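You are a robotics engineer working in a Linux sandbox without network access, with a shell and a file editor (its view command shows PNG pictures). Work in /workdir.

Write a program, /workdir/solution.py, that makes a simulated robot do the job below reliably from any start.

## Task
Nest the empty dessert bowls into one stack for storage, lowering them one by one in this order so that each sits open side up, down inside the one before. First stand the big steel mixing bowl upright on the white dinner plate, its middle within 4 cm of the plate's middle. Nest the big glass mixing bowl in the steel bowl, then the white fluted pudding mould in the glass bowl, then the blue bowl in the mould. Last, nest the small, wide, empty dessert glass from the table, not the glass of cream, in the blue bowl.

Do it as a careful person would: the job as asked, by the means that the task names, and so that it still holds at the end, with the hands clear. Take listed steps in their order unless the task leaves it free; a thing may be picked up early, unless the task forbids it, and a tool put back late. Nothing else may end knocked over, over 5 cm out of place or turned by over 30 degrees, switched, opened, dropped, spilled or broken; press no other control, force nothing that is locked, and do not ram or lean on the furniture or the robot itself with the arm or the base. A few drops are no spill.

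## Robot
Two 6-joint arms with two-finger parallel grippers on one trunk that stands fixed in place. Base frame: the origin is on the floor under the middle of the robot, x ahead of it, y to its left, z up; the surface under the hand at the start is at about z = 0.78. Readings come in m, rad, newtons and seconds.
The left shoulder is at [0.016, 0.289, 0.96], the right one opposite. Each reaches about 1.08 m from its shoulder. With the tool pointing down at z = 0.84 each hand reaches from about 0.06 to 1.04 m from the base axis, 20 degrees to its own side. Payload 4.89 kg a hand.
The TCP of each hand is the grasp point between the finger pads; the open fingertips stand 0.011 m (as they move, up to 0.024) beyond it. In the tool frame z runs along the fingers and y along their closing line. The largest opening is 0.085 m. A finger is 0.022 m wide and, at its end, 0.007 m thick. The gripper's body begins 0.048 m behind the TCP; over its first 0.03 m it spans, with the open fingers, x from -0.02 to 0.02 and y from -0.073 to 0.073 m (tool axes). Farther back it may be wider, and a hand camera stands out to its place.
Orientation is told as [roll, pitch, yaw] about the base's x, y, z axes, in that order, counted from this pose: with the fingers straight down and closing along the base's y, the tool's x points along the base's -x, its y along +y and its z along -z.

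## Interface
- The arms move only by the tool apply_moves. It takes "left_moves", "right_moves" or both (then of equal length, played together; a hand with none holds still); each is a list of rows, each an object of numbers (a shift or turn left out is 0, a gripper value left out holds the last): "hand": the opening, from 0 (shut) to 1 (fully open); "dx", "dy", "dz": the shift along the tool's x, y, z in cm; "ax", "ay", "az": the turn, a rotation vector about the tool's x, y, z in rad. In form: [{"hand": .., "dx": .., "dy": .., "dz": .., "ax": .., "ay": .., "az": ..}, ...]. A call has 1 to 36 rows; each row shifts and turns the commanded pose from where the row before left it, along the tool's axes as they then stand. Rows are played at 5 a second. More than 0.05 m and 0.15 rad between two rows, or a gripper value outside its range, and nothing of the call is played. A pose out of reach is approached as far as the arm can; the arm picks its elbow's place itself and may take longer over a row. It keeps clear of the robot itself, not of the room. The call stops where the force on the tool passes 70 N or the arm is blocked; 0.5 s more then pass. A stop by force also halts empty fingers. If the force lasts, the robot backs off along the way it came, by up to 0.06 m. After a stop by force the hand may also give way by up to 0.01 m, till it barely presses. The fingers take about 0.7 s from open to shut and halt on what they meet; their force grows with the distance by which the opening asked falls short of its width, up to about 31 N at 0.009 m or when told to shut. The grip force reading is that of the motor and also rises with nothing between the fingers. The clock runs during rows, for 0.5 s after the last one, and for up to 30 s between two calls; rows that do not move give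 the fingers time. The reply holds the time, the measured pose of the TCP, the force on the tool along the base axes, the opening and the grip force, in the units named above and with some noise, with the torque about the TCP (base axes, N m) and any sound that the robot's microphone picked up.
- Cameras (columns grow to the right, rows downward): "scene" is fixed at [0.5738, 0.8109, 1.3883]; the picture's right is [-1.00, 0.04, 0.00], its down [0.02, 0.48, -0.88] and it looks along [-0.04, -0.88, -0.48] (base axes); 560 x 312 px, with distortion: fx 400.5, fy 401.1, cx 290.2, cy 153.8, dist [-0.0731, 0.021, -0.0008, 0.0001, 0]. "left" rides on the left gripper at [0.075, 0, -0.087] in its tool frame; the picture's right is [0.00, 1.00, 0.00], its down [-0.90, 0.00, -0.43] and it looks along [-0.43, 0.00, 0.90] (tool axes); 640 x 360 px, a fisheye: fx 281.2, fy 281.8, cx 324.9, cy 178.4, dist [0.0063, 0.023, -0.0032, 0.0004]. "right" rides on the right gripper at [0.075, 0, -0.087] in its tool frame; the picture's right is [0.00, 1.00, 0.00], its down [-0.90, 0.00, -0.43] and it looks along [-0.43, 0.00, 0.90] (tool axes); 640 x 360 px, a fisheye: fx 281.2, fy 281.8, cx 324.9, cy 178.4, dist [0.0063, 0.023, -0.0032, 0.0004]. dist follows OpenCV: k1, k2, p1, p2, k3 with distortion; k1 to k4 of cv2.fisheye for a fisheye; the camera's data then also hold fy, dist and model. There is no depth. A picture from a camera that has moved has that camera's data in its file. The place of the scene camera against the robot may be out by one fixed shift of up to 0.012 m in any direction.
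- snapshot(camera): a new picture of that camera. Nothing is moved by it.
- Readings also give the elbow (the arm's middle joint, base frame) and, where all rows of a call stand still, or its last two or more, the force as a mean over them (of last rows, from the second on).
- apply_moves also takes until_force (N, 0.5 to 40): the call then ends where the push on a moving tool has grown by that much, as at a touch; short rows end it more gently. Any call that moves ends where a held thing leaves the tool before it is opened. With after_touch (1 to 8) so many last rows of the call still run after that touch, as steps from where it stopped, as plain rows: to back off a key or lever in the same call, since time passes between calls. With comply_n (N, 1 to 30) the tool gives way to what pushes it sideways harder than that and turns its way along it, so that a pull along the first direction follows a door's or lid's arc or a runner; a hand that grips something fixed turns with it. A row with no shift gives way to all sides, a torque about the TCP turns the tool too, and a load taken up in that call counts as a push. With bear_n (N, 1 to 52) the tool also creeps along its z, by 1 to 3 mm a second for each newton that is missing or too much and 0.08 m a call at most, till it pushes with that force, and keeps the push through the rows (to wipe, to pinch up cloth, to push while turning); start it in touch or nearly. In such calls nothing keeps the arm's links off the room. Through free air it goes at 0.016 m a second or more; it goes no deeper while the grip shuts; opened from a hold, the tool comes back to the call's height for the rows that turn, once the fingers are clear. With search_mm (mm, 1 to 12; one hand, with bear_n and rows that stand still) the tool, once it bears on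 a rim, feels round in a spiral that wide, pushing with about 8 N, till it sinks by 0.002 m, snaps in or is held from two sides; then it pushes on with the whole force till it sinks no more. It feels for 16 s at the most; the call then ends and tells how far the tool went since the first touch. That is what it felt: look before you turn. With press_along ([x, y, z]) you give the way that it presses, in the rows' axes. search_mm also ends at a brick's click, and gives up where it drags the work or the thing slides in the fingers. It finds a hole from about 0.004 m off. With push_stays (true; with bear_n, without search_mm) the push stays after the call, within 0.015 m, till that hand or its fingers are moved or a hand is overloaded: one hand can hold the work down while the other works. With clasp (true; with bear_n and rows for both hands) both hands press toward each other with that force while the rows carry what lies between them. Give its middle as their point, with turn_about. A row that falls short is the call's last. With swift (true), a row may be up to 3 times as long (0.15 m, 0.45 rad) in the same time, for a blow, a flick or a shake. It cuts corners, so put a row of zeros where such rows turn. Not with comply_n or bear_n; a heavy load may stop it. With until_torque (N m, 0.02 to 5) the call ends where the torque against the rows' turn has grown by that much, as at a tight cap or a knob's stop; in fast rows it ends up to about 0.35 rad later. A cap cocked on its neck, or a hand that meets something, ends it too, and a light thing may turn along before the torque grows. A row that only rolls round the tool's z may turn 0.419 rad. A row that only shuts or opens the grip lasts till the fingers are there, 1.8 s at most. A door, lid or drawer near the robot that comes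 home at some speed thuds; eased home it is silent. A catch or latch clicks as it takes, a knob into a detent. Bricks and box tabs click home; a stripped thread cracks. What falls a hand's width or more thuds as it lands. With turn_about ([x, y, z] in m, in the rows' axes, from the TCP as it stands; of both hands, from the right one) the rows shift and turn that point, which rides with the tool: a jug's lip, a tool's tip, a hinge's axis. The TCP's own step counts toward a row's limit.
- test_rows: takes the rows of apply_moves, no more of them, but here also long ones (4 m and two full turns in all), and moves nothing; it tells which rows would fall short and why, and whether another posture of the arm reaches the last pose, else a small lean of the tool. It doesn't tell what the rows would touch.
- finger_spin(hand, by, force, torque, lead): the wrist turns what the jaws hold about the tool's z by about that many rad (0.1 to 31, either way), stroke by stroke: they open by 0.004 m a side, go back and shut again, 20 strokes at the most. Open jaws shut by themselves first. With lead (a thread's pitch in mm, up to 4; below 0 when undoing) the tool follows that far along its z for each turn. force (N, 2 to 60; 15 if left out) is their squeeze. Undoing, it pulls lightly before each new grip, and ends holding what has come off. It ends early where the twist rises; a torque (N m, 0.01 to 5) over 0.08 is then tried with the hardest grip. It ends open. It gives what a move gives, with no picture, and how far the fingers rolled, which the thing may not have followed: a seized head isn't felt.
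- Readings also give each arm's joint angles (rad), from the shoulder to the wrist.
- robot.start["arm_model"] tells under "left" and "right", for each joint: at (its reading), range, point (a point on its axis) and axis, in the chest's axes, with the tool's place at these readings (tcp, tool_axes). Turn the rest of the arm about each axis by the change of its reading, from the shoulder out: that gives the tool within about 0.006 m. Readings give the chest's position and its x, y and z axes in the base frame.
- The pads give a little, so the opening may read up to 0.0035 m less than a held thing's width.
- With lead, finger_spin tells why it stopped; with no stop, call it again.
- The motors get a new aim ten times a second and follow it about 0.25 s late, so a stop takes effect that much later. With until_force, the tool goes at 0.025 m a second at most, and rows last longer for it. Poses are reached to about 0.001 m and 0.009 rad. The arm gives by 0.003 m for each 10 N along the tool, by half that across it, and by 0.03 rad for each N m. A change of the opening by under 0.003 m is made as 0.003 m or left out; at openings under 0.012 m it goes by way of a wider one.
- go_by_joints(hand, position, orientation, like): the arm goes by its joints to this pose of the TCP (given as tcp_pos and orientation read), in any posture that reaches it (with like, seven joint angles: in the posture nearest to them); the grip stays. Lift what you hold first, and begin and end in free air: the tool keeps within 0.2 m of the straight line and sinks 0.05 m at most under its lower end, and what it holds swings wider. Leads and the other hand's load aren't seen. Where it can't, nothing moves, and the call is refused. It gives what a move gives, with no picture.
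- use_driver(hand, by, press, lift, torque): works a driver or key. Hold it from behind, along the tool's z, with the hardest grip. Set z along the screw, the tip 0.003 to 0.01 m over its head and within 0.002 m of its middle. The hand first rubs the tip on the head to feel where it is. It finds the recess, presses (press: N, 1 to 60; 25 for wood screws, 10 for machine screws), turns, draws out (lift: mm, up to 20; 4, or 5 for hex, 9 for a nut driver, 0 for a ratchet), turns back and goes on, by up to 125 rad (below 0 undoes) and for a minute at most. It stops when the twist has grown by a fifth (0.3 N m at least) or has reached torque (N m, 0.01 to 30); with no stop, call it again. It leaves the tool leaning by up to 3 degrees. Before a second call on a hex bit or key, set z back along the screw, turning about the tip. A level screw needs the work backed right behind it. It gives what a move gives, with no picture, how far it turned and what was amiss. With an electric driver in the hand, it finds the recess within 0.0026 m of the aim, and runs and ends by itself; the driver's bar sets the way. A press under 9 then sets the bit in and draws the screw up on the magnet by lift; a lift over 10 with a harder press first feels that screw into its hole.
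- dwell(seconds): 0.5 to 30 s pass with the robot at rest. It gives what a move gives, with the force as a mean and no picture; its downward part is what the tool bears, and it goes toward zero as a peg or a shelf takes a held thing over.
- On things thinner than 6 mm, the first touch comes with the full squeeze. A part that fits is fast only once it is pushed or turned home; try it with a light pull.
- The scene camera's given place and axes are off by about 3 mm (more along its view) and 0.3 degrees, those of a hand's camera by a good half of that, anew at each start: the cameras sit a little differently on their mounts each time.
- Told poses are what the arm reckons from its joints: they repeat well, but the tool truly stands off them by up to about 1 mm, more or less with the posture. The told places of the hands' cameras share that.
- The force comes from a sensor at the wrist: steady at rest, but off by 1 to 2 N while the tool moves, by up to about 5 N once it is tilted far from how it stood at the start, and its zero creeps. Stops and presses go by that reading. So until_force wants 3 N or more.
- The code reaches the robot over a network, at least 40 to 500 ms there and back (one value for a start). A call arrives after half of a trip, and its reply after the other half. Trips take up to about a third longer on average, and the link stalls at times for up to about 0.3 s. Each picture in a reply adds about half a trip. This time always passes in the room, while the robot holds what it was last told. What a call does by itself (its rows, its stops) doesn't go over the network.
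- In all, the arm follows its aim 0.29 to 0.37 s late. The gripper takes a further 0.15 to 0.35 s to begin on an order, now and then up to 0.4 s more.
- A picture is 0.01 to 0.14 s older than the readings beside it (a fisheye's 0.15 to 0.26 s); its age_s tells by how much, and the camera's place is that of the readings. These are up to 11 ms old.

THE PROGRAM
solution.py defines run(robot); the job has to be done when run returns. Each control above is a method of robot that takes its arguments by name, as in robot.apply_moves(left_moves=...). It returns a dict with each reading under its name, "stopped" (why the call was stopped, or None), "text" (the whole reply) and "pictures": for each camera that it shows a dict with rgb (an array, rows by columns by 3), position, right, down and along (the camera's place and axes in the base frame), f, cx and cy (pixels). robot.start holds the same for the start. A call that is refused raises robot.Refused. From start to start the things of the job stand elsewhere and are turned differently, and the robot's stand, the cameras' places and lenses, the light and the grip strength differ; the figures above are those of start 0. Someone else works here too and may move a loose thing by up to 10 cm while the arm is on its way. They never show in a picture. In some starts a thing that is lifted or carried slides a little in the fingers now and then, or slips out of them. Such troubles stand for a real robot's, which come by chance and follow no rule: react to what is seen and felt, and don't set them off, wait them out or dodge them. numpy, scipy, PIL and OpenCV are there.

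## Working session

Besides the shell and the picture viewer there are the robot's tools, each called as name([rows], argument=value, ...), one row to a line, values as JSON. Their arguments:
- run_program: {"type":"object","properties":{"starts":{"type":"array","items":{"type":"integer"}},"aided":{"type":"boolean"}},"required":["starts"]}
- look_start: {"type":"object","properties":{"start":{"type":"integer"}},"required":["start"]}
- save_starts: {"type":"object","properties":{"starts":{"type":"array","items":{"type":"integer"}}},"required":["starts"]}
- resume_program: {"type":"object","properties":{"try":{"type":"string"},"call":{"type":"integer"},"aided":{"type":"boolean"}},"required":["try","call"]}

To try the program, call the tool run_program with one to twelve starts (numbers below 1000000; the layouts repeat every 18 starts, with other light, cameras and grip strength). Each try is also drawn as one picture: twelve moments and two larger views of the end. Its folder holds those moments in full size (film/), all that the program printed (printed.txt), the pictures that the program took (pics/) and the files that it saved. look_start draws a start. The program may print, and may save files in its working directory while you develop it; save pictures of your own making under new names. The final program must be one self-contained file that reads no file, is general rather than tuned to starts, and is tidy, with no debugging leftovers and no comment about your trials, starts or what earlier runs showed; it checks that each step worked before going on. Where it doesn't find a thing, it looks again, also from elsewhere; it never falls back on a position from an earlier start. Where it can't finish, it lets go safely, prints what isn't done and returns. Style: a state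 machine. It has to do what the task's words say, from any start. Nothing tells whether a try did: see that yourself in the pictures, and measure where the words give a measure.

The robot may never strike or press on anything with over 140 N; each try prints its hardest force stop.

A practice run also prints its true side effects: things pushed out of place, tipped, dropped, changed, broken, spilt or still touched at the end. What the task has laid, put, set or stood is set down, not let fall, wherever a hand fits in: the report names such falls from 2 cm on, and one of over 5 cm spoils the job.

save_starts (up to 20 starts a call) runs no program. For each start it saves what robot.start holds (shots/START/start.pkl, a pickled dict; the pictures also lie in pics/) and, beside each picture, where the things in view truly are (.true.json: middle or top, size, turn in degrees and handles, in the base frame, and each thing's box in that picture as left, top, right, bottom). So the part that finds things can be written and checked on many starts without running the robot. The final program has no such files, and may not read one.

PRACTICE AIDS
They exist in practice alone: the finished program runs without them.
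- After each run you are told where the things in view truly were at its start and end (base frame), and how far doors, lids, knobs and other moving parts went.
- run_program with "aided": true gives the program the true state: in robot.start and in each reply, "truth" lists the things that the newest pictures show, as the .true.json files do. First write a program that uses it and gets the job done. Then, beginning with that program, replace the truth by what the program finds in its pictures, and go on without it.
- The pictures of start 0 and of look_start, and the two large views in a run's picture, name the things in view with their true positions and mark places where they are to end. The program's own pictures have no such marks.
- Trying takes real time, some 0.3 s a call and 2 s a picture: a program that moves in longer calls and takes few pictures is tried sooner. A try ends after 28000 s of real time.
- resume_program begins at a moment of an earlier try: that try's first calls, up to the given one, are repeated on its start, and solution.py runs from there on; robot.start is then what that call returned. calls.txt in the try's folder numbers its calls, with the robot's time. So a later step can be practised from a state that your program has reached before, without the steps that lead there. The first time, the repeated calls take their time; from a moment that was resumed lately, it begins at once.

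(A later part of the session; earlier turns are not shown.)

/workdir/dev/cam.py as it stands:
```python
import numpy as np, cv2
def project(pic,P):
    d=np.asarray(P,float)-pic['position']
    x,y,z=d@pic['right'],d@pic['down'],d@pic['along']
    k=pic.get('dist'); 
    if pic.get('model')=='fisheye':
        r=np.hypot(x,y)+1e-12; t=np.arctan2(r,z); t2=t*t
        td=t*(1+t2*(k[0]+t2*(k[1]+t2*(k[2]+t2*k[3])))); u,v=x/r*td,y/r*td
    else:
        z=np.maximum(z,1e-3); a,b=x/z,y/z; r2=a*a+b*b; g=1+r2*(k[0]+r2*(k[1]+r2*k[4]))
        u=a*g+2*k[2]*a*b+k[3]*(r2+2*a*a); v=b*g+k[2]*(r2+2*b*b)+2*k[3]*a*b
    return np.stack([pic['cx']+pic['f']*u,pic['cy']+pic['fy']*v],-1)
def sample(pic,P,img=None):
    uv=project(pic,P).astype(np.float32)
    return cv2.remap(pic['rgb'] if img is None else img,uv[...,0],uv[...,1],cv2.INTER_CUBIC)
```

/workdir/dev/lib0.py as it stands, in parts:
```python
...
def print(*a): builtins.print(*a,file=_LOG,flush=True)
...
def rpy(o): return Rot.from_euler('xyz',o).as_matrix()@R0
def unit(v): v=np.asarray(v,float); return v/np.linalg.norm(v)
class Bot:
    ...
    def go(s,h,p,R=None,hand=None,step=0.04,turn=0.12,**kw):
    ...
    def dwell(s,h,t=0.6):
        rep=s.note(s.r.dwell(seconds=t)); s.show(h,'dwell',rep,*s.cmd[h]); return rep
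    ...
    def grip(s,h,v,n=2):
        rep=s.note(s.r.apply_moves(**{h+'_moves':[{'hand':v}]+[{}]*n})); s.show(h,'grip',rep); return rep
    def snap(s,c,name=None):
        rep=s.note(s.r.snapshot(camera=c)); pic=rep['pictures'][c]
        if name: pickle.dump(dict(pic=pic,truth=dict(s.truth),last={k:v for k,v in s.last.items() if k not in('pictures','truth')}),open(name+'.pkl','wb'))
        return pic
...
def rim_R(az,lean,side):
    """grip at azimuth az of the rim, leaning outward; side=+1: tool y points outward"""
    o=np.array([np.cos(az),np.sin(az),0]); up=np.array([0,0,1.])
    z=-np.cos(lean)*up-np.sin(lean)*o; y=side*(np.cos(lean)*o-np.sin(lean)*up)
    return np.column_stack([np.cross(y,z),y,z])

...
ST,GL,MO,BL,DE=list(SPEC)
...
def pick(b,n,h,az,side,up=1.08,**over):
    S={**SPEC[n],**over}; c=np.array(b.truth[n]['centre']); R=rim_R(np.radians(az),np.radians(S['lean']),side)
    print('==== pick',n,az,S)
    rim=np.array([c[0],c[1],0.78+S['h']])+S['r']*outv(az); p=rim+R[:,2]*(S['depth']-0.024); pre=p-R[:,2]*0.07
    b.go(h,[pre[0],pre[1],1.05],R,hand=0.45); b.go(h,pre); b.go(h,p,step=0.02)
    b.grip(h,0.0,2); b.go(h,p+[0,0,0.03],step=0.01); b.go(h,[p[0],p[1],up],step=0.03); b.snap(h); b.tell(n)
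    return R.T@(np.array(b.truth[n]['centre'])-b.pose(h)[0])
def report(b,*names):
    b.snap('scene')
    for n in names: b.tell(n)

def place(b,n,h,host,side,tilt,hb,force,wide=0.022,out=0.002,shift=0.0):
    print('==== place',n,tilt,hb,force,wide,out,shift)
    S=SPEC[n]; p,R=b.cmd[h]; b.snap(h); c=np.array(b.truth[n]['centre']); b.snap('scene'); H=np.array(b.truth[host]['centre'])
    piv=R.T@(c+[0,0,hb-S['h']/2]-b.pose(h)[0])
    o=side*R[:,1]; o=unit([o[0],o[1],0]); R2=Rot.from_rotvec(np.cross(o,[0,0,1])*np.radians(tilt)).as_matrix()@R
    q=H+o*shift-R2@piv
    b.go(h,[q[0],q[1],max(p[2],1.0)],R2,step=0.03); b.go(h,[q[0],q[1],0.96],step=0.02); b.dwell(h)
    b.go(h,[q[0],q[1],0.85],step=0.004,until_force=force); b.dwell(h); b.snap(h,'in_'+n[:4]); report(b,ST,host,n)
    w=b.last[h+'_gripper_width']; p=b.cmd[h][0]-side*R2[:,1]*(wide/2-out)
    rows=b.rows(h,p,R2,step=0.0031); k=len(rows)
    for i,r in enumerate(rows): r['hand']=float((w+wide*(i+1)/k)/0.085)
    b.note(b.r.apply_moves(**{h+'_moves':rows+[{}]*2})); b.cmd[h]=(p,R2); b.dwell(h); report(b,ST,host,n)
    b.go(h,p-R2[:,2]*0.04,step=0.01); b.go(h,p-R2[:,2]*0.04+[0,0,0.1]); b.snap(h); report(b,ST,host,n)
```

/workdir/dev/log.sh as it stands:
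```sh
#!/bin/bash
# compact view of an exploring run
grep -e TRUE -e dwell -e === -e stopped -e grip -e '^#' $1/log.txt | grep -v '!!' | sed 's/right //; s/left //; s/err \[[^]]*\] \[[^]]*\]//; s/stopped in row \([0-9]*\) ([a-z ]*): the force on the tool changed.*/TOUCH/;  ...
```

```bash
cd /workdir; dev/log.sh runs/005_start14
```

```text
==== pick steel  90 {'r': 0.126, 'h': 0.125, 'lean': 12, 'depth': 0.033}
t7.3 grip [0.4993 0.3145 0.8965]  F[0.6, -0.1, -0.6] M[0.23, 0.01, 0.1] w0.0155 g36.0 
   TRUE steel  [0.499, 0.189, 0.906] tilt 0 [0.843, 0.969] yaw -90.0
==== place steel  0 0 3 0.022 0.002 0.0
t17.1 dwell [0.5206 0.0058 0.9603]  F[-1.2, -1.3, -4.2] M[0.57, -0.16, 0.04] w0.0155 g35.4 
t21.2 go [0.521  0.0057 0.9019]  F[0.3, -1.5, -3.0] M[0.36, -0.04, 0.02] w0.0155 g35.7 TOUCH
t22.5 dwell [0.521  0.0058 0.9021]  F[-0.6, -1.1, -3.6] M[0.45, -0.08, 0.02] w0.0155 g36.2 
   TRUE steel  [0.521, -0.121, 0.849] tilt 0 [0.785, 0.913] yaw -91.0
   TRUE dinner plate [0.52, -0.12, 0.792] tilt 0 [0.78, 0.805] yaw -90.0
   TRUE steel  [0.521, -0.121, 0.849] tilt 0 [0.785, 0.913] yaw -91.0
t26.3 dwell [ 0.5206 -0.0029  0.9039]  F[-0.2, -0.9, -0.9] M[0.1, 0.0, 0.01] w0.0372 g0.1 
   TRUE steel  [0.52, -0.121, 0.849] tilt 0 [0.786, 0.911] yaw -91.0
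   TRUE dinner plate [0.52, -0.12, 0.792] tilt 0 [0.78, 0.805] yaw -90.0
   TRUE steel  [0.52, -0.121, 0.849] tilt 0 [0.786, 0.911] yaw -91.0
   TRUE steel  [0.52, -0.121, 0.849] tilt 0 [0.786, 0.911] yaw -91.0
   TRUE dinner plate [0.52, -0.12, 0.792] tilt 0 [0.78, 0.805] yaw -90.0
   TRUE steel  [0.52, -0.121, 0.849] tilt 0 [0.786, 0.911] yaw -91.0
==== pick glass  180 {'r': 0.1135, 'h': 0.101, 'lean': 16, 'depth': 0.03}
t42.4 grip [ 0.6859 -0.3285  0.8745]  F[-0.7, 1.2, 0.9] M[0.12, 0.42, 0.12] w0.0056 g35.1 
   TRUE glass  [0.795, -0.331, 1.02] tilt 5 [0.959, 1.082] yaw -92.0
==== place glass  16 0.11 5 0.022 0.002 0.0
t53.9 dwell [ 0.4146 -0.1191  0.9608]  F[0.0, -0.3, -7.8] M[0.07, 0.71, 0.02] w0.0081 g35.8 
t56.6 go [ 0.4151 -0.1184  0.9309]  F[1.4, 0.0, -7.0] M[0.08, 0.73, 0.03] w0.0056 g35.4 TOUCH
t58.0 dwell [ 0.415  -0.1184  0.931 ]  F[1.0, 0.2, -7.7] M[0.03, 0.7, 0.0] w0.0056 g35.4 
   TRUE steel  [0.523, -0.121, 0.849] tilt 0 [0.786, 0.911] yaw -91.0
   TRUE steel  [0.523, -0.121, 0.849] tilt 0 [0.786, 0.911] yaw -91.0
   TRUE glass  [0.512, -0.12, 0.854] tilt 15 [0.776, 0.932] yaw -92.0
t61.8 dwell [ 0.4239 -0.119   0.9305]  F[0.3, -0.4, 0.1] M[0.08, 0.05, -0.01] w0.0279 g0.0 
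   TRUE steel  [0.523, -0.121, 0.849] tilt 0 [0.786, 0.911] yaw -91.0
   TRUE steel  [0.523, -0.121, 0.849] tilt 0 [0.786, 0.911] yaw -91.0
   TRUE glass  [0.512, -0.12, 0.854] tilt 15 [0.776, 0.932] yaw -92.0
   TRUE steel  [0.523, -0.121, 0.849] tilt 0 [0.786, 0.911] yaw -91.0
   TRUE steel  [0.523, -0.121, 0.849] tilt 0 [0.786, 0.911] yaw -91.0
   TRUE glass  [0.512, -0.12, 0.854] tilt 15 [0.776, 0.932] yaw -92.0
==== pick mould 180 {'r': 0.085, 'h': 0.08, 'lean': 13, 'depth': 0.025}
t73.8 grip [ 0.3954 -0.4069  0.86  ]  F[1.1, -1.7, 4.5] M[-0.1, 0.28, -0.07] w0.0136 g35.8 
   TRUE mould [0.474, -0.404, 1.04] tilt 0 [0.999, 1.08] yaw 24.0
==== place mould 10 0.03 5 0.022 0.002 0.0
t84.9 dwell [ 0.442  -0.124   0.9596]  F[-0.1, -0.4, -8.1] M[0.03, 0.59, 0.01] w0.0136 g35.9 
t88.6 go [ 0.4424 -0.1247  0.9102]  F[1.6, -0.1, -8.0] M[0.0, 0.44, 0.0] w0.0136 g35.8 TOUCH
t89.9 dwell [ 0.4425 -0.1244  0.9105]  F[1.3, -0.7, -5.8] M[0.01, 0.37, -0.04] w0.0136 g35.7 
   TRUE steel  [0.523, -0.121, 0.849] tilt 0 [0.786, 0.911] yaw -91.0
   TRUE glass  [0.515, -0.12, 0.853] tilt 11 [0.781, 0.925] yaw -92.0
   TRUE mould [0.514, -0.12, 0.853] tilt 10 [0.793, 0.912] yaw 25.0
t93.6 dwell [ 0.451  -0.1241  0.9109]  F[-0.2, 0.3, 0.0] M[-0.04, -0.02, -0.01] w0.0353 g0.2 
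   TRUE steel  [0.523, -0.121, 0.849] tilt 0 [0.786, 0.911] yaw -91.0
   TRUE glass  [0.515, -0.12, 0.853] tilt 11 [0.781, 0.925] yaw -92.0
   TRUE mould [0.515, -0.12, 0.852] tilt 10 [0.792, 0.913] yaw 25.0
   TRUE steel  [0.523, -0.121, 0.849] tilt 0 [0.786, 0.911] yaw -91.0
   TRUE glass  [0.515, -0.12, 0.853] tilt 11 [0.781, 0.925] yaw -92.0
   TRUE mould [0.515, -0.12, 0.852] tilt 10 [0.792, 0.913] yaw 25.0
==== pick blue bowl 215 {'r': 0.065, 'h': 0.061, 'lean': 21, 'depth': 0.014}
t106.1 grip [ 0.8504 -0.2127  0.8472]  F[-0.3, 0.1, 2.5] M[0.04, -0.1, 0.0] w0.0043 g32.5 
   TRUE blue bowl [0.908, -0.176, 1.039] tilt 1 [1.006, 1.072] yaw -94.0
==== place blue bowl 12 0.03 3 0.022 0.002 0.0
t117.8 dwell [ 0.4678 -0.151   0.9602]  F[-0.1, -0.6, 0.2] M[0.09, 0.02, 0.01] w0.0031 g31.1 
t121.3 go [ 0.4675 -0.1515  0.9138]  F[-0.1, -0.6, -0.4] M[0.0, -0.02, -0.06] w0.0028 g30.7 TOUCH
t122.6 dwell [ 0.4674 -0.1513  0.9143]  F[0.0, -3.2, 0.7] M[0.02, -0.12, -0.22] w0.0028 g30.8 
   TRUE steel  [0.523, -0.12, 0.849] tilt 0 [0.786, 0.911] yaw -91.0
   TRUE mould [0.515, -0.12, 0.852] tilt 10 [0.792, 0.913] yaw 25.0
   TRUE blue bowl [0.518, -0.119, 0.859] tilt 11 [0.811, 0.906] yaw -95.0
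t126.4 dwell [ 0.4745 -0.1455  0.9158]  F[-1.7, -1.1, 0.4] M[0.09, 0.01, -0.03] w0.0257 g0.5 
   TRUE steel  [0.523, -0.12, 0.849] tilt 0 [0.786, 0.911] yaw -91.0
   TRUE mould [0.515, -0.12, 0.852] tilt 10 [0.792, 0.913] yaw 25.0
   TRUE blue bowl [0.519, -0.122, 0.853] tilt 11 [0.804, 0.901] yaw -100.0
   TRUE steel  [0.523, -0.12, 0.849] tilt 0 [0.786, 0.911] yaw -91.0
   TRUE mould [0.515, -0.12, 0.852] tilt 10 [0.792, 0.913] yaw 25.0
   TRUE blue bowl [0.517, -0.121, 0.848] tilt 10 [0.805, 0.89] yaw -93.0
==== pick dessert glass 110 {'r': 0.043, 'h': 0.063, 'lean': 11, 'depth': 0.02}
t140.9 grip [0.6555 0.0614 0.8476]  F[-0.1, -2.4, 0.2] M[0.04, -0.04, -0.02] w0.0047 g33.4 
   TRUE dessert glass [0.669, 0.02, 1.044] tilt 1 [1.012, 1.076] yaw -90.0
==== place dessert glass 3 0 3 0.022 0.002 0.0
t151.5 dwell [ 0.5044 -0.0837  0.9601]  F[-0.6, -1.0, -1.8] M[0.18, -0.05, 0.03] w0.0047 g33.1 
t155.9 go [ 0.5045 -0.0839  0.8947]  F[0.1, -0.6, -0.9] M[0.12, 0.01, 0.01] w0.0047 g34.2 TOUCH
t157.2 dwell [ 0.5045 -0.0839  0.8948]  F[0.1, -0.5, -1.3] M[0.11, 0.03, 0.0] w0.0047 g33.7 
   TRUE steel  [0.523, -0.12, 0.849] tilt 0 [0.786, 0.911] yaw -91.0
   TRUE blue bowl [0.517, -0.121, 0.848] tilt 10 [0.805, 0.89] yaw -93.0
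   TRUE dessert glass [0.518, -0.122, 0.856] tilt 4 [0.821, 0.891] yaw -90.0
t161.0 dwell [ 0.5071 -0.0924  0.8962]  F[-0.4, -0.9, -0.8] M[0.11, -0.04, 0.01] w0.0267 g0.1 
   TRUE steel  [0.523, -0.12, 0.849] tilt 0 [0.786, 0.911] yaw -91.0
   TRUE blue bowl [0.517, -0.121, 0.848] tilt 10 [0.805, 0.89] yaw -93.0
   TRUE dessert glass [0.529, -0.12, 0.85] tilt 10 [0.81, 0.89] yaw -76.0
   TRUE steel  [0.523, -0.12, 0.849] tilt 0 [0.786, 0.911] yaw -91.0
   TRUE blue bowl [0.517, -0.121, 0.848] tilt 10 [0.805, 0.89] yaw -93.0
   TRUE dessert glass [0.529, -0.12, 0.85] tilt 10 [0.81, 0.89] yaw -76.0
   TRUE steel  [0.523, -0.12, 0.849] tilt 0 [0.786, 0.911] yaw -91.0
   TRUE glass  [0.515, -0.12, 0.853] tilt 11 [0.781, 0.925] yaw -91.0
   TRUE mould [0.515, -0.12, 0.852] tilt 10 [0.792, 0.912] yaw 25.0
   TRUE blue bowl [0.517, -0.121, 0.848] tilt 10 [0.805, 0.89] yaw -93.0
   TRUE dessert glass [0.529, -0.12, 0.85] tilt 10 [0.81, 0.89] yaw -76.0
```

```bash
cd /workdir; cat >> dev/lib0.py <<'E'
def level(b,h,side,r=0.109,zend=0.905):
    print('==== level')
    p,R=b.cmd[h]; o=side*R[:,1]; o=unit([o[0],o[1],0]); H=np.array(b.truth[ST]['centre'])
    R2=rim_R(np.arctan2(o[1],o[0]),0,side); q=H+o*r
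    b.go(h,[q[0],q[1],0.945+0.024],R2,hand=0.0); b.grip(h,0.0); b.dwell(h)
    for z in (0.928,0.922,0.916,0.911,0.907,0.904):
        b.go(h,[q[0],q[1],z+0.023],step=0.003); b.dwell(h,0.5); report(b,ST,GL)
    b.go(h,[q[0],q[1],1.02]); report(b,ST,GL)
E
sed -i "s/report(b,ST,host,n)/report(b,*dict.fromkeys([ST,host,n]))/g" dev/lib0.py
cat > dev/ex4.py <<'E'
def run(robot):
    b=Bot(robot)
    pick(b,ST,'left',90,1,up=0.96); place(b,ST,'left','dinner plate',1,0,0,3)
    b.go('left',[0.45,0.3,1.15])
    pick(b,GL,'right',180,1,depth=0.033); place(b,GL,'right',ST,1,15,0.11,5); level(b,'right',1)
    pick(b,MO,'right',180,1); place(b,MO,'right',GL,1,10,0.03,5)
    pick(b,BL,'right',215,1); place(b,BL,'right',MO,1,12,0.03,3)
    b.go('right',[0.5,-0.4,1.15])
    pick(b,DE,'left',110,1); place(b,DE,'left',BL,1,3,0,3)
    st=b.truth[ST]['centre']; b.go('left',[st[0],st[1],1.1],rpy([0,0,0]),hand=1); b.snap('left','end'); report(b,ST,GL,MO,BL,DE)
E
cat dev/lib0.py dev/ex4.py > solution.py
```

```text
(no output)
```

run_program(starts=[14], aided=true)

```text
start 14: the program ran to its end; ended at 200 s after 143 calls; force stops 0; side effects: none; picture: runs/006_start14/film.png
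truly, at the start (base frame, m): steel mixing bowl middle [0.5, 0.19, 0.842], turned -90.0 degrees; dinner plate middle [0.52, -0.12, 0.792], turned -90.0 degrees; glass mixing bowl middle [0.798, -0.329, 0.83], turned -90.0 degrees; steel bowl top [0.5, 0.19, 0.784], turned -90.0 degrees; fluted pudding mould middle [0.48, -0.406, 0.82], turned 21.0 degrees; glass bowl top [0.798, -0.329, 0.786], turned -90.0 degrees; blue bowl middle [0.908, -0.173, 0.811], turned -90.0 degrees; mould top [0.48, -0.406, 0.785], turned 21.0 degrees; dessert glass middle [0.67, 0.02, 0.811], turned -90.0 degrees; blue bowl top [0.908, -0.173, 0.784], turned -90.0 degrees; blender speed dial middle [0.757, 0.059, 0.857], turned to 0.0 degrees (shut 0.0, open 135.0)
truly, at the end (base frame, m): steel mixing bowl middle [0.515, -0.111, 0.849], turned -89.0 degrees; dinner plate middle [0.52, -0.12, 0.792], turned -90.0 degrees; glass mixing bowl middle [0.515, -0.111, 0.851], turned -92.0 degrees; steel bowl top [0.515, -0.111, 0.79], turned -89.0 degrees; fluted pudding mould middle [0.409, -0.396, 0.82], turned 22.0 degrees; glass bowl top [0.514, -0.11, 0.806], turned -92.0 degrees; blue bowl middle [0.407, -0.395, 0.816], turned -97.0 degrees; mould top [0.409, -0.396, 0.785], turned 22.0 degrees; dessert glass middle [0.414, -0.392, 0.821], turned -91.0 degrees; blue bowl top [0.407, -0.395, 0.789], turned -97.0 degrees; drinking glass middle [0.758, -0.141, 0.826], turned -90.0 degrees; blender speed dial middle [0.757, 0.059, 0.857], turned to 0.0 degrees (shut 0.0, open 135.0); pulse button middle [0.763, 0.054, 0.818], slid to -0.0 (shut 0.0, open 0.003); blender base middle [0.845, 0.059, 0.857], turned -90.0 degrees
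truly, parts that move: blender speed dial turns from 0 (shut) to 135 (open) degrees: 0 at the start, 0 to 0 on the way, 0 at the end; pulse button slides from 0 (shut) to 3 (open) mm: -0 at the start, -0 to -0 on the way, -0 at the end; jug safety pin slides from 0 (shut) to 5 (open) mm: -0 at the start, -0 to -0 on the way, -0 at the end
```

```bash
cd /workdir; dev/log.sh runs/006_start14 | sed -n '/place glass/,$p' | awk '!(/TRUE steel/ && $0==last){print} /TRUE steel/{last=$0}'
```

```text
==== place glass  15 0.11 5 0.022 0.002 0.0
t51.7 dwell [ 0.4055 -0.1091  0.9611]  F[0.2, -0.5, -8.2] M[0.09, 0.85, 0.03] w0.0059 g35.7 
t54.8 go [ 0.406  -0.1091  0.9265]  F[0.8, -0.4, -6.7] M[0.08, 0.65, 0.01] w0.0056 g34.6 TOUCH
t56.1 dwell [ 0.4061 -0.109   0.9267]  F[1.0, -0.2, -7.0] M[0.03, 0.71, 0.02] w0.0056 g35.0 
   TRUE steel  [0.517, -0.111, 0.85] tilt 1 [0.784, 0.915] yaw -89.0
   TRUE glass  [0.505, -0.111, 0.855] tilt 13 [0.78, 0.931] yaw -91.0
t59.8 dwell [ 0.4157 -0.1092  0.928 ]  F[0.7, -0.3, 3.5] M[-0.01, 0.1, -0.01] w0.0276 g0.1 
   TRUE steel  [0.515, -0.111, 0.849] tilt 0 [0.786, 0.911] yaw -89.0
   TRUE glass  [0.503, -0.111, 0.854] tilt 15 [0.776, 0.932] yaw -91.0
   TRUE glass  [0.504, -0.111, 0.854] tilt 15 [0.776, 0.932] yaw -91.0
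==== level
t66.9 grip [ 0.4062 -0.1112  0.9694]  F[0.2, 0.1, 0.0] M[0.0, 0.05, 0.01] w0.0 g28.3 
t68.2 dwell [ 0.4062 -0.1112  0.9694]  F[0.0, -0.4, 0.3] M[0.06, 0.02, 0.01] w0.0 g28.8 
t71.4 dwell [ 0.4058 -0.1113  0.9511]  F[-1.0, 0.0, 2.1] M[0.02, 0.01, 0.02] w0.0 g28.6 
   TRUE glass  [0.505, -0.111, 0.854] tilt 13 [0.779, 0.928] yaw -91.0
t74.4 dwell [ 0.4059 -0.1109  0.947 ]  F[-2.3, -0.8, 5.9] M[0.1, 0.07, 0.01] w0.0 g28.9 
   TRUE glass  [0.507, -0.111, 0.853] tilt 11 [0.781, 0.925] yaw -92.0
t77.3 dwell [ 0.406  -0.111   0.9394]  F[-0.5, -0.5, 2.0] M[0.08, -0.04, 0.01] w0.0 g26.1 
   TRUE glass  [0.51, -0.111, 0.852] tilt 7 [0.788, 0.916] yaw -92.0
t80.1 dwell [ 0.4057 -0.1107  0.9345]  F[-0.1, 0.2, 1.5] M[0.01, 0.03, 0.01] w0.0 g28.6 
   TRUE glass  [0.513, -0.111, 0.851] tilt 5 [0.791, 0.912] yaw -92.0
t82.9 dwell [ 0.4057 -0.1107  0.9309]  F[-0.6, -0.2, 2.7] M[0.07, 0.02, 0.01] w0.0 g28.5 
   TRUE glass  [0.514, -0.111, 0.851] tilt 3 [0.794, 0.908] yaw -92.0
t85.7 dwell [ 0.4056 -0.1111  0.9278]  F[-1.0, -0.4, 3.0] M[0.08, -0.01, 0.0] w0.0 g29.0 
   TRUE glass  [0.515, -0.111, 0.851] tilt 2 [0.796, 0.906] yaw -92.0
   TRUE glass  [0.515, -0.111, 0.851] tilt 2 [0.796, 0.906] yaw -92.0
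==== pick mould 180 {'r': 0.085, 'h': 0.08, 'lean': 13, 'depth': 0.025}
t95.6 grip [ 0.3951 -0.4066  0.86  ]  F[0.7, -1.0, 4.2] M[0.07, 0.01, -0.05] w0.0136 g35.9 
t99.7 go [ 0.3965 -0.4063  1.0028]  F[-0.7, -0.5, 0.1] M[0.09, -0.08, 0.0] w0.0 g28.5 stopped in row 5 (right hand): the held thing the tool; the comm
   TRUE mould [0.408, -0.398, 0.82] tilt 0 [0.78, 0.86] yaw 22.0
==== place mould 10 0.03 5 0.022 0.002 0.0
t107.3 dwell [ 0.5368 -0.1192  0.9594]  F[-0.4, -0.3, 0.6] M[0.06, -0.04, 0.0] w0.0 g28.8 
t115.0 dwell [ 0.5366 -0.1193  0.8498]  F[0.0, -0.4, 0.8] M[0.07, 0.0, 0.0] w0.0 g29.0 
   TRUE glass  [0.515, -0.111, 0.851] tilt 2 [0.796, 0.906] yaw -92.0
   TRUE mould [0.408, -0.398, 0.82] tilt 0 [0.78, 0.86] yaw 22.0
t118.8 dwell [ 0.5455 -0.1189  0.85  ]  F[0.0, -0.2, 0.2] M[0.02, 0.01, 0.0] w0.022 g0.0 
   TRUE glass  [0.515, -0.111, 0.851] tilt 2 [0.796, 0.906] yaw -92.0
   TRUE mould [0.408, -0.398, 0.82] tilt 0 [0.78, 0.86] yaw 22.0
   TRUE glass  [0.515, -0.111, 0.851] tilt 2 [0.796, 0.906] yaw -92.0
   TRUE mould [0.408, -0.398, 0.82] tilt 0 [0.78, 0.86] yaw 22.0
==== pick blue bowl 215 {'r': 0.065, 'h': 0.061, 'lean': 21, 'depth': 0.014}
t130.6 grip [ 0.8507 -0.2124  0.8503]  F[-0.5, -0.5, 1.6] M[0.1, -0.06, 0.01] w0.0043 g32.2 
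   TRUE blue bowl [0.908, -0.175, 1.04] tilt 1 [1.008, 1.071] yaw -91.0
==== place blue bowl 12 0.03 3 0.022 0.002 0.0
t143.4 dwell [ 0.358  -0.4294  0.9604]  F[-0.2, -0.2, 0.1] M[0.03, -0.01, 0.01] w0.0037 g31.7 
t148.1 go [ 0.3586 -0.4297  0.8904]  F[-1.8, -1.5, 0.3] M[0.13, -0.03, 0.03] w0.0037 g31.3 TOUCH
t149.4 dwell [ 0.3586 -0.4296  0.8906]  F[-1.9, -1.8, 0.5] M[0.12, -0.02, 0.04] w0.0037 g31.0 
   TRUE mould [0.408, -0.398, 0.82] tilt 0 [0.78, 0.861] yaw 22.0
   TRUE blue bowl [0.407, -0.396, 0.837] tilt 11 [0.789, 0.886] yaw -94.0
t153.2 dwell [ 0.366  -0.4239  0.8917]  F[-0.6, -0.2, 0.2] M[0.03, -0.06, -0.02] w0.026 g0.0 
   TRUE mould [0.409, -0.396, 0.82] tilt 0 [0.78, 0.86] yaw 22.0
   TRUE blue bowl [0.403, -0.397, 0.824] tilt 15 [0.772, 0.877] yaw -94.0
   TRUE mould [0.409, -0.396, 0.82] tilt 0 [0.78, 0.86] yaw 22.0
   TRUE blue bowl [0.408, -0.397, 0.816] tilt 0 [0.785, 0.847] yaw -97.0
==== pick dessert glass 110 {'r': 0.043, 'h': 0.063, 'lean': 11, 'depth': 0.02}
t168.9 grip [0.6542 0.0596 0.8472]  F[-1.0, -0.6, -0.3] M[0.09, -0.03, 0.01] w0.0053 g34.2 
   TRUE dessert glass [0.668, 0.021, 1.045] tilt 0 [1.013, 1.077] yaw -92.0
==== place dessert glass 3 0 3 0.022 0.002 0.0
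t181.5 dwell [ 0.3987 -0.3514  0.9617]  F[-0.4, -1.2, -2.0] M[0.21, -0.04, 0.02] w0.0053 g34.2 
t187.8 go [ 0.3994 -0.3535  0.8596]  F[-0.3, -1.2, -1.4] M[0.21, -0.01, 0.03] w0.0053 g33.8 TOUCH
t189.2 dwell [ 0.3991 -0.3527  0.8595]  F[-0.9, -1.4, -0.4] M[0.21, -0.12, 0.04] w0.0053 g34.1 
   TRUE blue bowl [0.408, -0.397, 0.816] tilt 0 [0.785, 0.847] yaw -97.0
   TRUE dessert glass [0.413, -0.391, 0.822] tilt 3 [0.788, 0.856] yaw -92.0
t192.9 dwell [ 0.4024 -0.3614  0.8608]  F[-0.7, -0.7, -0.5] M[0.1, -0.1, 0.02] w0.0276 g0.1 
   TRUE blue bowl [0.407, -0.395, 0.816] tilt 0 [0.785, 0.847] yaw -97.0
   TRUE dessert glass [0.414, -0.392, 0.821] tilt 0 [0.789, 0.852] yaw -91.0
   TRUE blue bowl [0.407, -0.395, 0.816] tilt 0 [0.785, 0.847] yaw -97.0
   TRUE dessert glass [0.414, -0.392, 0.821] tilt 0 [0.789, 0.852] yaw -91.0
   TRUE glass  [0.515, -0.111, 0.851] tilt 2 [0.796, 0.906] yaw -92.0
   TRUE mould [0.409, -0.396, 0.82] tilt 0 [0.78, 0.86] yaw 22.0
   TRUE blue bowl [0.407, -0.395, 0.816] tilt 0 [0.785, 0.847] yaw -97.0
   TRUE dessert glass [0.414, -0.392, 0.821] tilt 0 [0.789, 0.852] yaw -91.0
```

```bash
cd /workdir; head -22 runs/006_start14/log.txt | cut -c1-160; grep -A10 'pick fluted' runs/006_start14/log.txt | cut -c1-250;  grep -A8 'pick fluted' runs/005_start14/log.txt | tail -5 | cut -c1-250; ls runs/006_start14/film
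```

```text
==== pick steel mixing bowl 90 {'r': 0.126, 'h': 0.125, 'lean': 12, 'depth': 0.033}
t2.4 left go [0.4997 0.3291 1.0499] err [-0.3  0.4 -0.1] [-0.006  0.    -0.004] F[0.1, -1.7, -1.1] M[0.2, 0.02, 0.0] w0.0384 g0.1 
t3.8 left go [0.4996 0.3291 0.9647] err [-0.4  0.4  0. ] [-0.004  0.002 -0.004] F[-0.2, -1.3, -0.9] M[0.16, -0.02, 0.01] w0.0384 g0.2 
t5.5 left go [0.4994 0.3142 0.8968] err [-0.6  0.1  0.6] [-0.002  0.002 -0.004] F[0.0, -0.3, -0.3] M[0.05, 0.02, 0.01] w0.0384 g0.1 
t7.3 left grip [0.4994 0.3145 0.8966]  F[0.2, -0.9, -1.1] M[0.23, 0.01, 0.03] w0.0155 g36.0 
t9.0 left go [0.4997 0.3147 0.9267] err [-0.3  0.6  0.5] [-0.004  0.002  0.005] F[-0.1, -2.0, -3.0] M[0.44, 0.02, -0.01] w0.0201 g5.7 
t10.2 left go [0.4993 0.3145 0.9597] err [-0.7  0.4 -0.3] [0.001 0.004 0.005] F[0.1, -1.4, -4.6] M[0.53, 0.02, -0.03] w0.0084 g36.1 
   TRUE steel mixing bowl [0.499, 0.202, 0.88] tilt 10 [0.796, 0.964] yaw -90.0
==== place steel mixing bowl 0 0 3 0.022 0.002 0.0
t14.2 left go [ 0.5195 -0.0075  0.9999] err [-0.8 -0.  -0.1] [0.001 0.004 0.003] F[-0.2, -1.0, -3.9] M[0.48, 0.0, 0.0] w0.0084 g36.3 
t15.6 left go [ 0.5195 -0.0076  0.9605] err [-0.8 -0.1  0.5] [0.001 0.004 0.003] F[-0.4, -1.1, -3.8] M[0.51, -0.03, 0.02] w0.0084 g36.0 
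t16.9 left dwell [ 0.5195 -0.0076  0.9606] err [-0.8 -0.1  0.6] [0.001 0.004 0.003] F[-0.5, -0.5, -3.7] M[0.44, -0.05, 0.02] w0.0084 g35.6 
   !! ["stopped in row 9 (left hand): the force on the tool changed by as much as was asked; the commanded pose now lies on the row's line, as far along as the 
t19.4 left go [ 0.5199 -0.0077  0.9343] err [-0.4 -0.2 84.3] [0.001 0.004 0.003] F[0.3, -0.9, -4.1] M[0.42, 0.04, -0.01] w0.0084 g35.7 stopped in row 9 (left ha
t20.7 left dwell [ 0.5199 -0.0077  0.9345] err [0.  0.  0.2] [0. 0. 0.] F[0.1, -1.0, -4.5] M[0.44, 0.05, -0.02] w0.0084 g35.7 
   TRUE steel mixing bowl [0.52, -0.12, 0.855] tilt 9 [0.771, 0.939] yaw -90.0
   TRUE dinner plate [0.52, -0.12, 0.792] tilt 0 [0.78, 0.805] yaw -90.0
t24.5 left dwell [ 0.5197 -0.0162  0.9364] err [-0.2  0.3  0.2] [-0.004  0.    -0.001] F[-0.3, 0.3, -0.4] M[0.05, -0.01, 0.01] w0.0307 g0.0 
   TRUE steel mixing bowl [0.52, -0.12, 0.854] tilt 8 [0.771, 0.937] yaw -90.0
   TRUE dinner plate [0.52, -0.12, 0.792] tilt 0 [0.78, 0.805] yaw -90.0
t26.6 left go [ 0.5194 -0.0089  0.9755] err [-0.5 -0.7  0.2] [-0.004 -0.002 -0.001] F[-0.3, -1.7, -1.3] M[0.2, -0.02, 0.0] w0.0307 g0.1 
t28.1 left go [ 0.5191 -0.0078  1.0755] err [-0.8  0.4  0.2] [-0.004 -0.002 -0.001] F[-0.4, -1.0, -1.2] M[0.1, -0.03, 0.01] w0.0307 g0.0 
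==== pick fluted pudding mould 180 {'r': 0.085, 'h': 0.08, 'lean': 13, 'depth': 0.025}
t90.2 right go [ 0.3805 -0.4063  1.0496] err [ 1.  -0.3 -0.4] [0.004 0.009 0.   ] F[-0.2, -0.3, 1.0] M[0.06, 0.03, 0.0] w0.0381 g0.1 
t91.9 right go [ 0.3797 -0.4062  0.9274] err [ 0.2 -0.2  0.2] [0.002 0.01  0.   ] F[-0.1, -0.5, 0.6] M[0.08, 0.0, 0.02] w0.0381 g0.1 
t93.5 right go [ 0.3947 -0.4061  0.8586] err [-0.5 -0.1 -0.4] [0.002 0.01  0.   ] F[-0.7, 0.0, 0.8] M[-0.01, -0.08, 0.0] w0.0381 g0.1 
t95.6 right grip [ 0.3951 -0.4066  0.86  ]  F[0.7, -1.0, 4.2] M[0.07, 0.01, -0.05] w0.0136 g35.9 
t98.1 right go [ 0.3948 -0.4062  0.8877] err [-0.4 -0.2 -1.3] [0.002 0.016 0.   ] F[0.2, -0.6, -2.2] M[0.05, 0.21, -0.03] w0.0143 g36.0 
   !! ['stopped in row 5 (right hand): the held thing left the tool; the commanded pose is now the measured one']
t99.7 right go [ 0.3965 -0.4063  1.0028] err [  1.3  -0.3 -77.2] [-0.     0.005  0.002] F[-0.7, -0.5, 0.1] M[0.09, -0.08, 0.0] w0.0 g28.5 stopped in row 5 (right hand): the held thing left the tool; the commanded pose is now the measured one
   TRUE fluted pudding mould [0.408, -0.398, 0.82] tilt 0 [0.78, 0.86] yaw 22.0
==== place fluted pudding mould 10 0.03 5 0.022 0.002 0.0
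t104.6 right go [ 0.5373 -0.119   1.0024] err [ 0.1  0.2 -0.4] [ 0.    -0.003 -0.002] F[-0.1, -0.7, 0.5] M[0.1, -0.03, 0.01] w0.0 g28.8 
t73.8 right grip [ 0.3954 -0.4069  0.86  ]  F[1.1, -1.7, 4.5] M[-0.1, 0.28, -0.07] w0.0136 g35.8 
t75.4 right go [ 0.3943 -0.4065  0.8887] err [-0.9 -0.5 -0.3] [ 0.002  0.011 -0.004] F[-0.7, -0.8, -8.0] M[0.11, 0.56, 0.01] w0.0136 g35.5 
t77.7 right go [ 0.3949 -0.4067  1.079 ] err [-0.3 -0.7 -1. ] [ 0.002  0.002 -0.005] F[-0.7, -0.5, -7.8] M[0.05, 0.59, 0.0] w0.0136 g36.3 
   TRUE fluted pudding mould [0.474, -0.404, 1.04] tilt 0 [0.999, 1.08] yaw 24.0
==== place fluted pudding mould 10 0.03 5 0.022 0.002 0.0
00_0s.png
01_17s.png
02_35s.png
03_56s.png
04_70s.png
05_80s.png
06_100s.png
07_116s.png
08_135s.png
09_157s.png
10_190s.png
11_200s.png
```

```bash
cd /workdir; cat > dev/room.py <<'E'
import pickle,sys; sys.path.insert(0,'dev')
from cam import *
from scipy.optimize import least_squares
def tri(obs):
    f=lambda P:np.concatenate([project(p,P)-uv for p,uv in obs]); r=least_squares(f,[0.7,-0.5,0.8]); return np.round(r.x,3),np.round(np.abs(r.fun).max(),1)
L=lambda n:pickle.load(open(f'runs/002_start6/{n}.pkl','rb'))['pic']
S=pickle.load(open('shots/6/start.pkl','rb'))['pictures']
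print('sill near corner',tri([(L('mould_top'),(108,96)),(S['right'],(121,49)),(S['scene'],(311,94))]))
print('sill far corner',tri([(L('mould_side'),(262,211)),(S['scene'],(108,101))]))
print('table near-right',tri([(L('mould_top'),(205,86)),(S['right'],(182,25))]))
print('table far-right',tri([(L('glass_top'),(246,264)),(L('mould_side'),(276,174))]))
print('socket',tri([(L('glass_top'),(613,280)),(L('blue_side'),(476,252)),(L('mould_side'),(485,214))]))
print('shelf',tri([(L('dess_side'),(344,336)),(L('mould_side'),(566,334))]))
out=[]
for s,c in [(6,'right'),(14,'right'),(9,'left')]:
    pic=pickle.load(open(f'shots/{s}/start.pkl','rb'))['pictures'][c]
    y,x=np.meshgrid(0.5-np.arange(520)*.0025,1.3-np.arange(440)*.0025)
    im=sample(pic,np.dstack([x,y,0*x+.78]))[:,:,::-1].copy()
    for i in range(0,440,40):
        for j in range(0,520,40): cv2.circle(im,(j,i),3 if (i,j)==(120,200) else 1,(0,0,255),-1)
    out.append(im)
cv2.imwrite('/tmp/m.png',np.hstack(out))
E
python3 dev/room.py
```

```text
sill near corner (array([ 0.435, -0.609,  0.918]), np.float64(2.1))
sill far corner (array([ 1.169, -0.635,  0.923]), np.float64(4.7))
table near-right (array([ 0.396, -0.613,  0.744]), np.float64(0.8))
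table far-right (array([ 1.194, -0.602,  0.776]), np.float64(1.2))
socket (array([1.206, 0.148, 0.92 ]), np.float64(0.9))
shelf (array([1.031, 0.327, 1.372]), np.float64(0.0))
```

View /tmp/m.png

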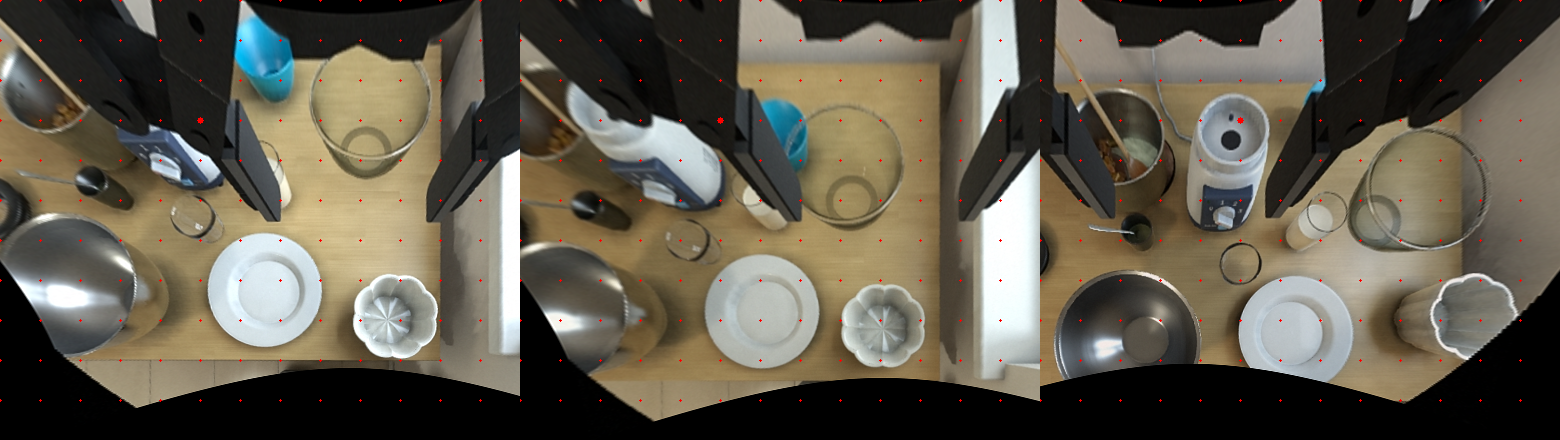

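```bash
mkdir -p /workdir/src; cd /workdir; cat > src/p0_head.py <<'E'
"""Nest the dessert bowls into one stack on the dinner plate.

Every vessel is a body of revolution of known size, so it is found by its rim:
a circle that is searched for, and then fitted, in the hand cameras' pictures.
A vessel is pinched by its wall, carried over the stack, and set down with the
gripped side raised, so that the outer finger is never caught between two
walls. A state machine drives the steps and checks each one.
"""
from dataclasses import dataclass

import cv2
import numpy as np
from scipy.spatial.transform import Rotation

UP = np.array([0.0, 0.0, 1.0])
TABLE_Z = 0.78


@dataclass(frozen=True)
class Kind:
    """What a thing looks like (lengths in m)."""
    name: str
    radius: float            # outer edge of the rim
    inner: float             # inner edge of the rim
    height: float
    colour: str              # of its inside, seen from above
    flutes: int = 0


PLATE = Kind("dinner plate", 0.134, 0.134, 0.024, "white")
STEEL = Kind("steel mixing bowl", 0.129, 0.121, 0.124, "grey")
GLASS = Kind("glass mixing bowl", 0.115, 0.109, 0.099, "clear")
MOULD = Kind("fluted pudding mould", 0.090, 0.083, 0.079, "white", flutes=8)
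BLUE = Kind("blue bowl", 0.0665, 0.064, 0.061, "blue")
DESSERT = Kind("dessert glass", 0.0445, 0.042, 0.063, "clear")
CREAM = Kind("drinking glass", 0.039, 0.037, 0.092, "white")
BLENDER = Kind("blender base", 0.055, 0.048, 0.155, "white")
E
cat > dev/edges.py <<'E'
# radial edge profiles against the truth
import pickle,sys,json; sys.path[:0]=['dev','src']
from cam import *; from p0_head import *
def grad(pic):
    im=cv2.GaussianBlur(pic['rgb'].astype(np.float32),(0,0),0.6)
    return im
D=[]
for n in ['mould_top','dess_top','steel_top','glass_top','blue_top','blue_side']:
    d=pickle.load(open(f'runs/002_start6/{n}.pkl','rb')); D.append((n,d['pic'],d['truth']))
out=[]
for n,k,z in [('steel_top',STEEL,0),('steel_top',PLATE,0),('glass_top',GLASS,0),('mould_top',MOULD,0),('blue_side',BLUE,0),('dess_top',DESSERT,0),('glass_top',CREAM,0),('glass_top',BLENDER,0)]:
    _,pic,T=[x for x in D if x[0]==n][0]; c=T[k.name]['centre']
    a,r=np.meshgrid(np.radians(np.arange(0,360,.25)),k.radius+0.008-np.arange(110)/4000)
    im=sample(pic,np.dstack([c[0]+r*np.cos(a),c[1]+r*np.sin(a),0*r+.78+k.height]))[:,:,::-1].copy()
    for j in range(12,110,20): im[j,::12]=(0,0,255) if j==32 else (0,255,0)
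    out.append(im)
cv2.imwrite('/tmp/m.png',np.vstack(out))
E
python3 dev/edges.py
```

```text
(no output)
```

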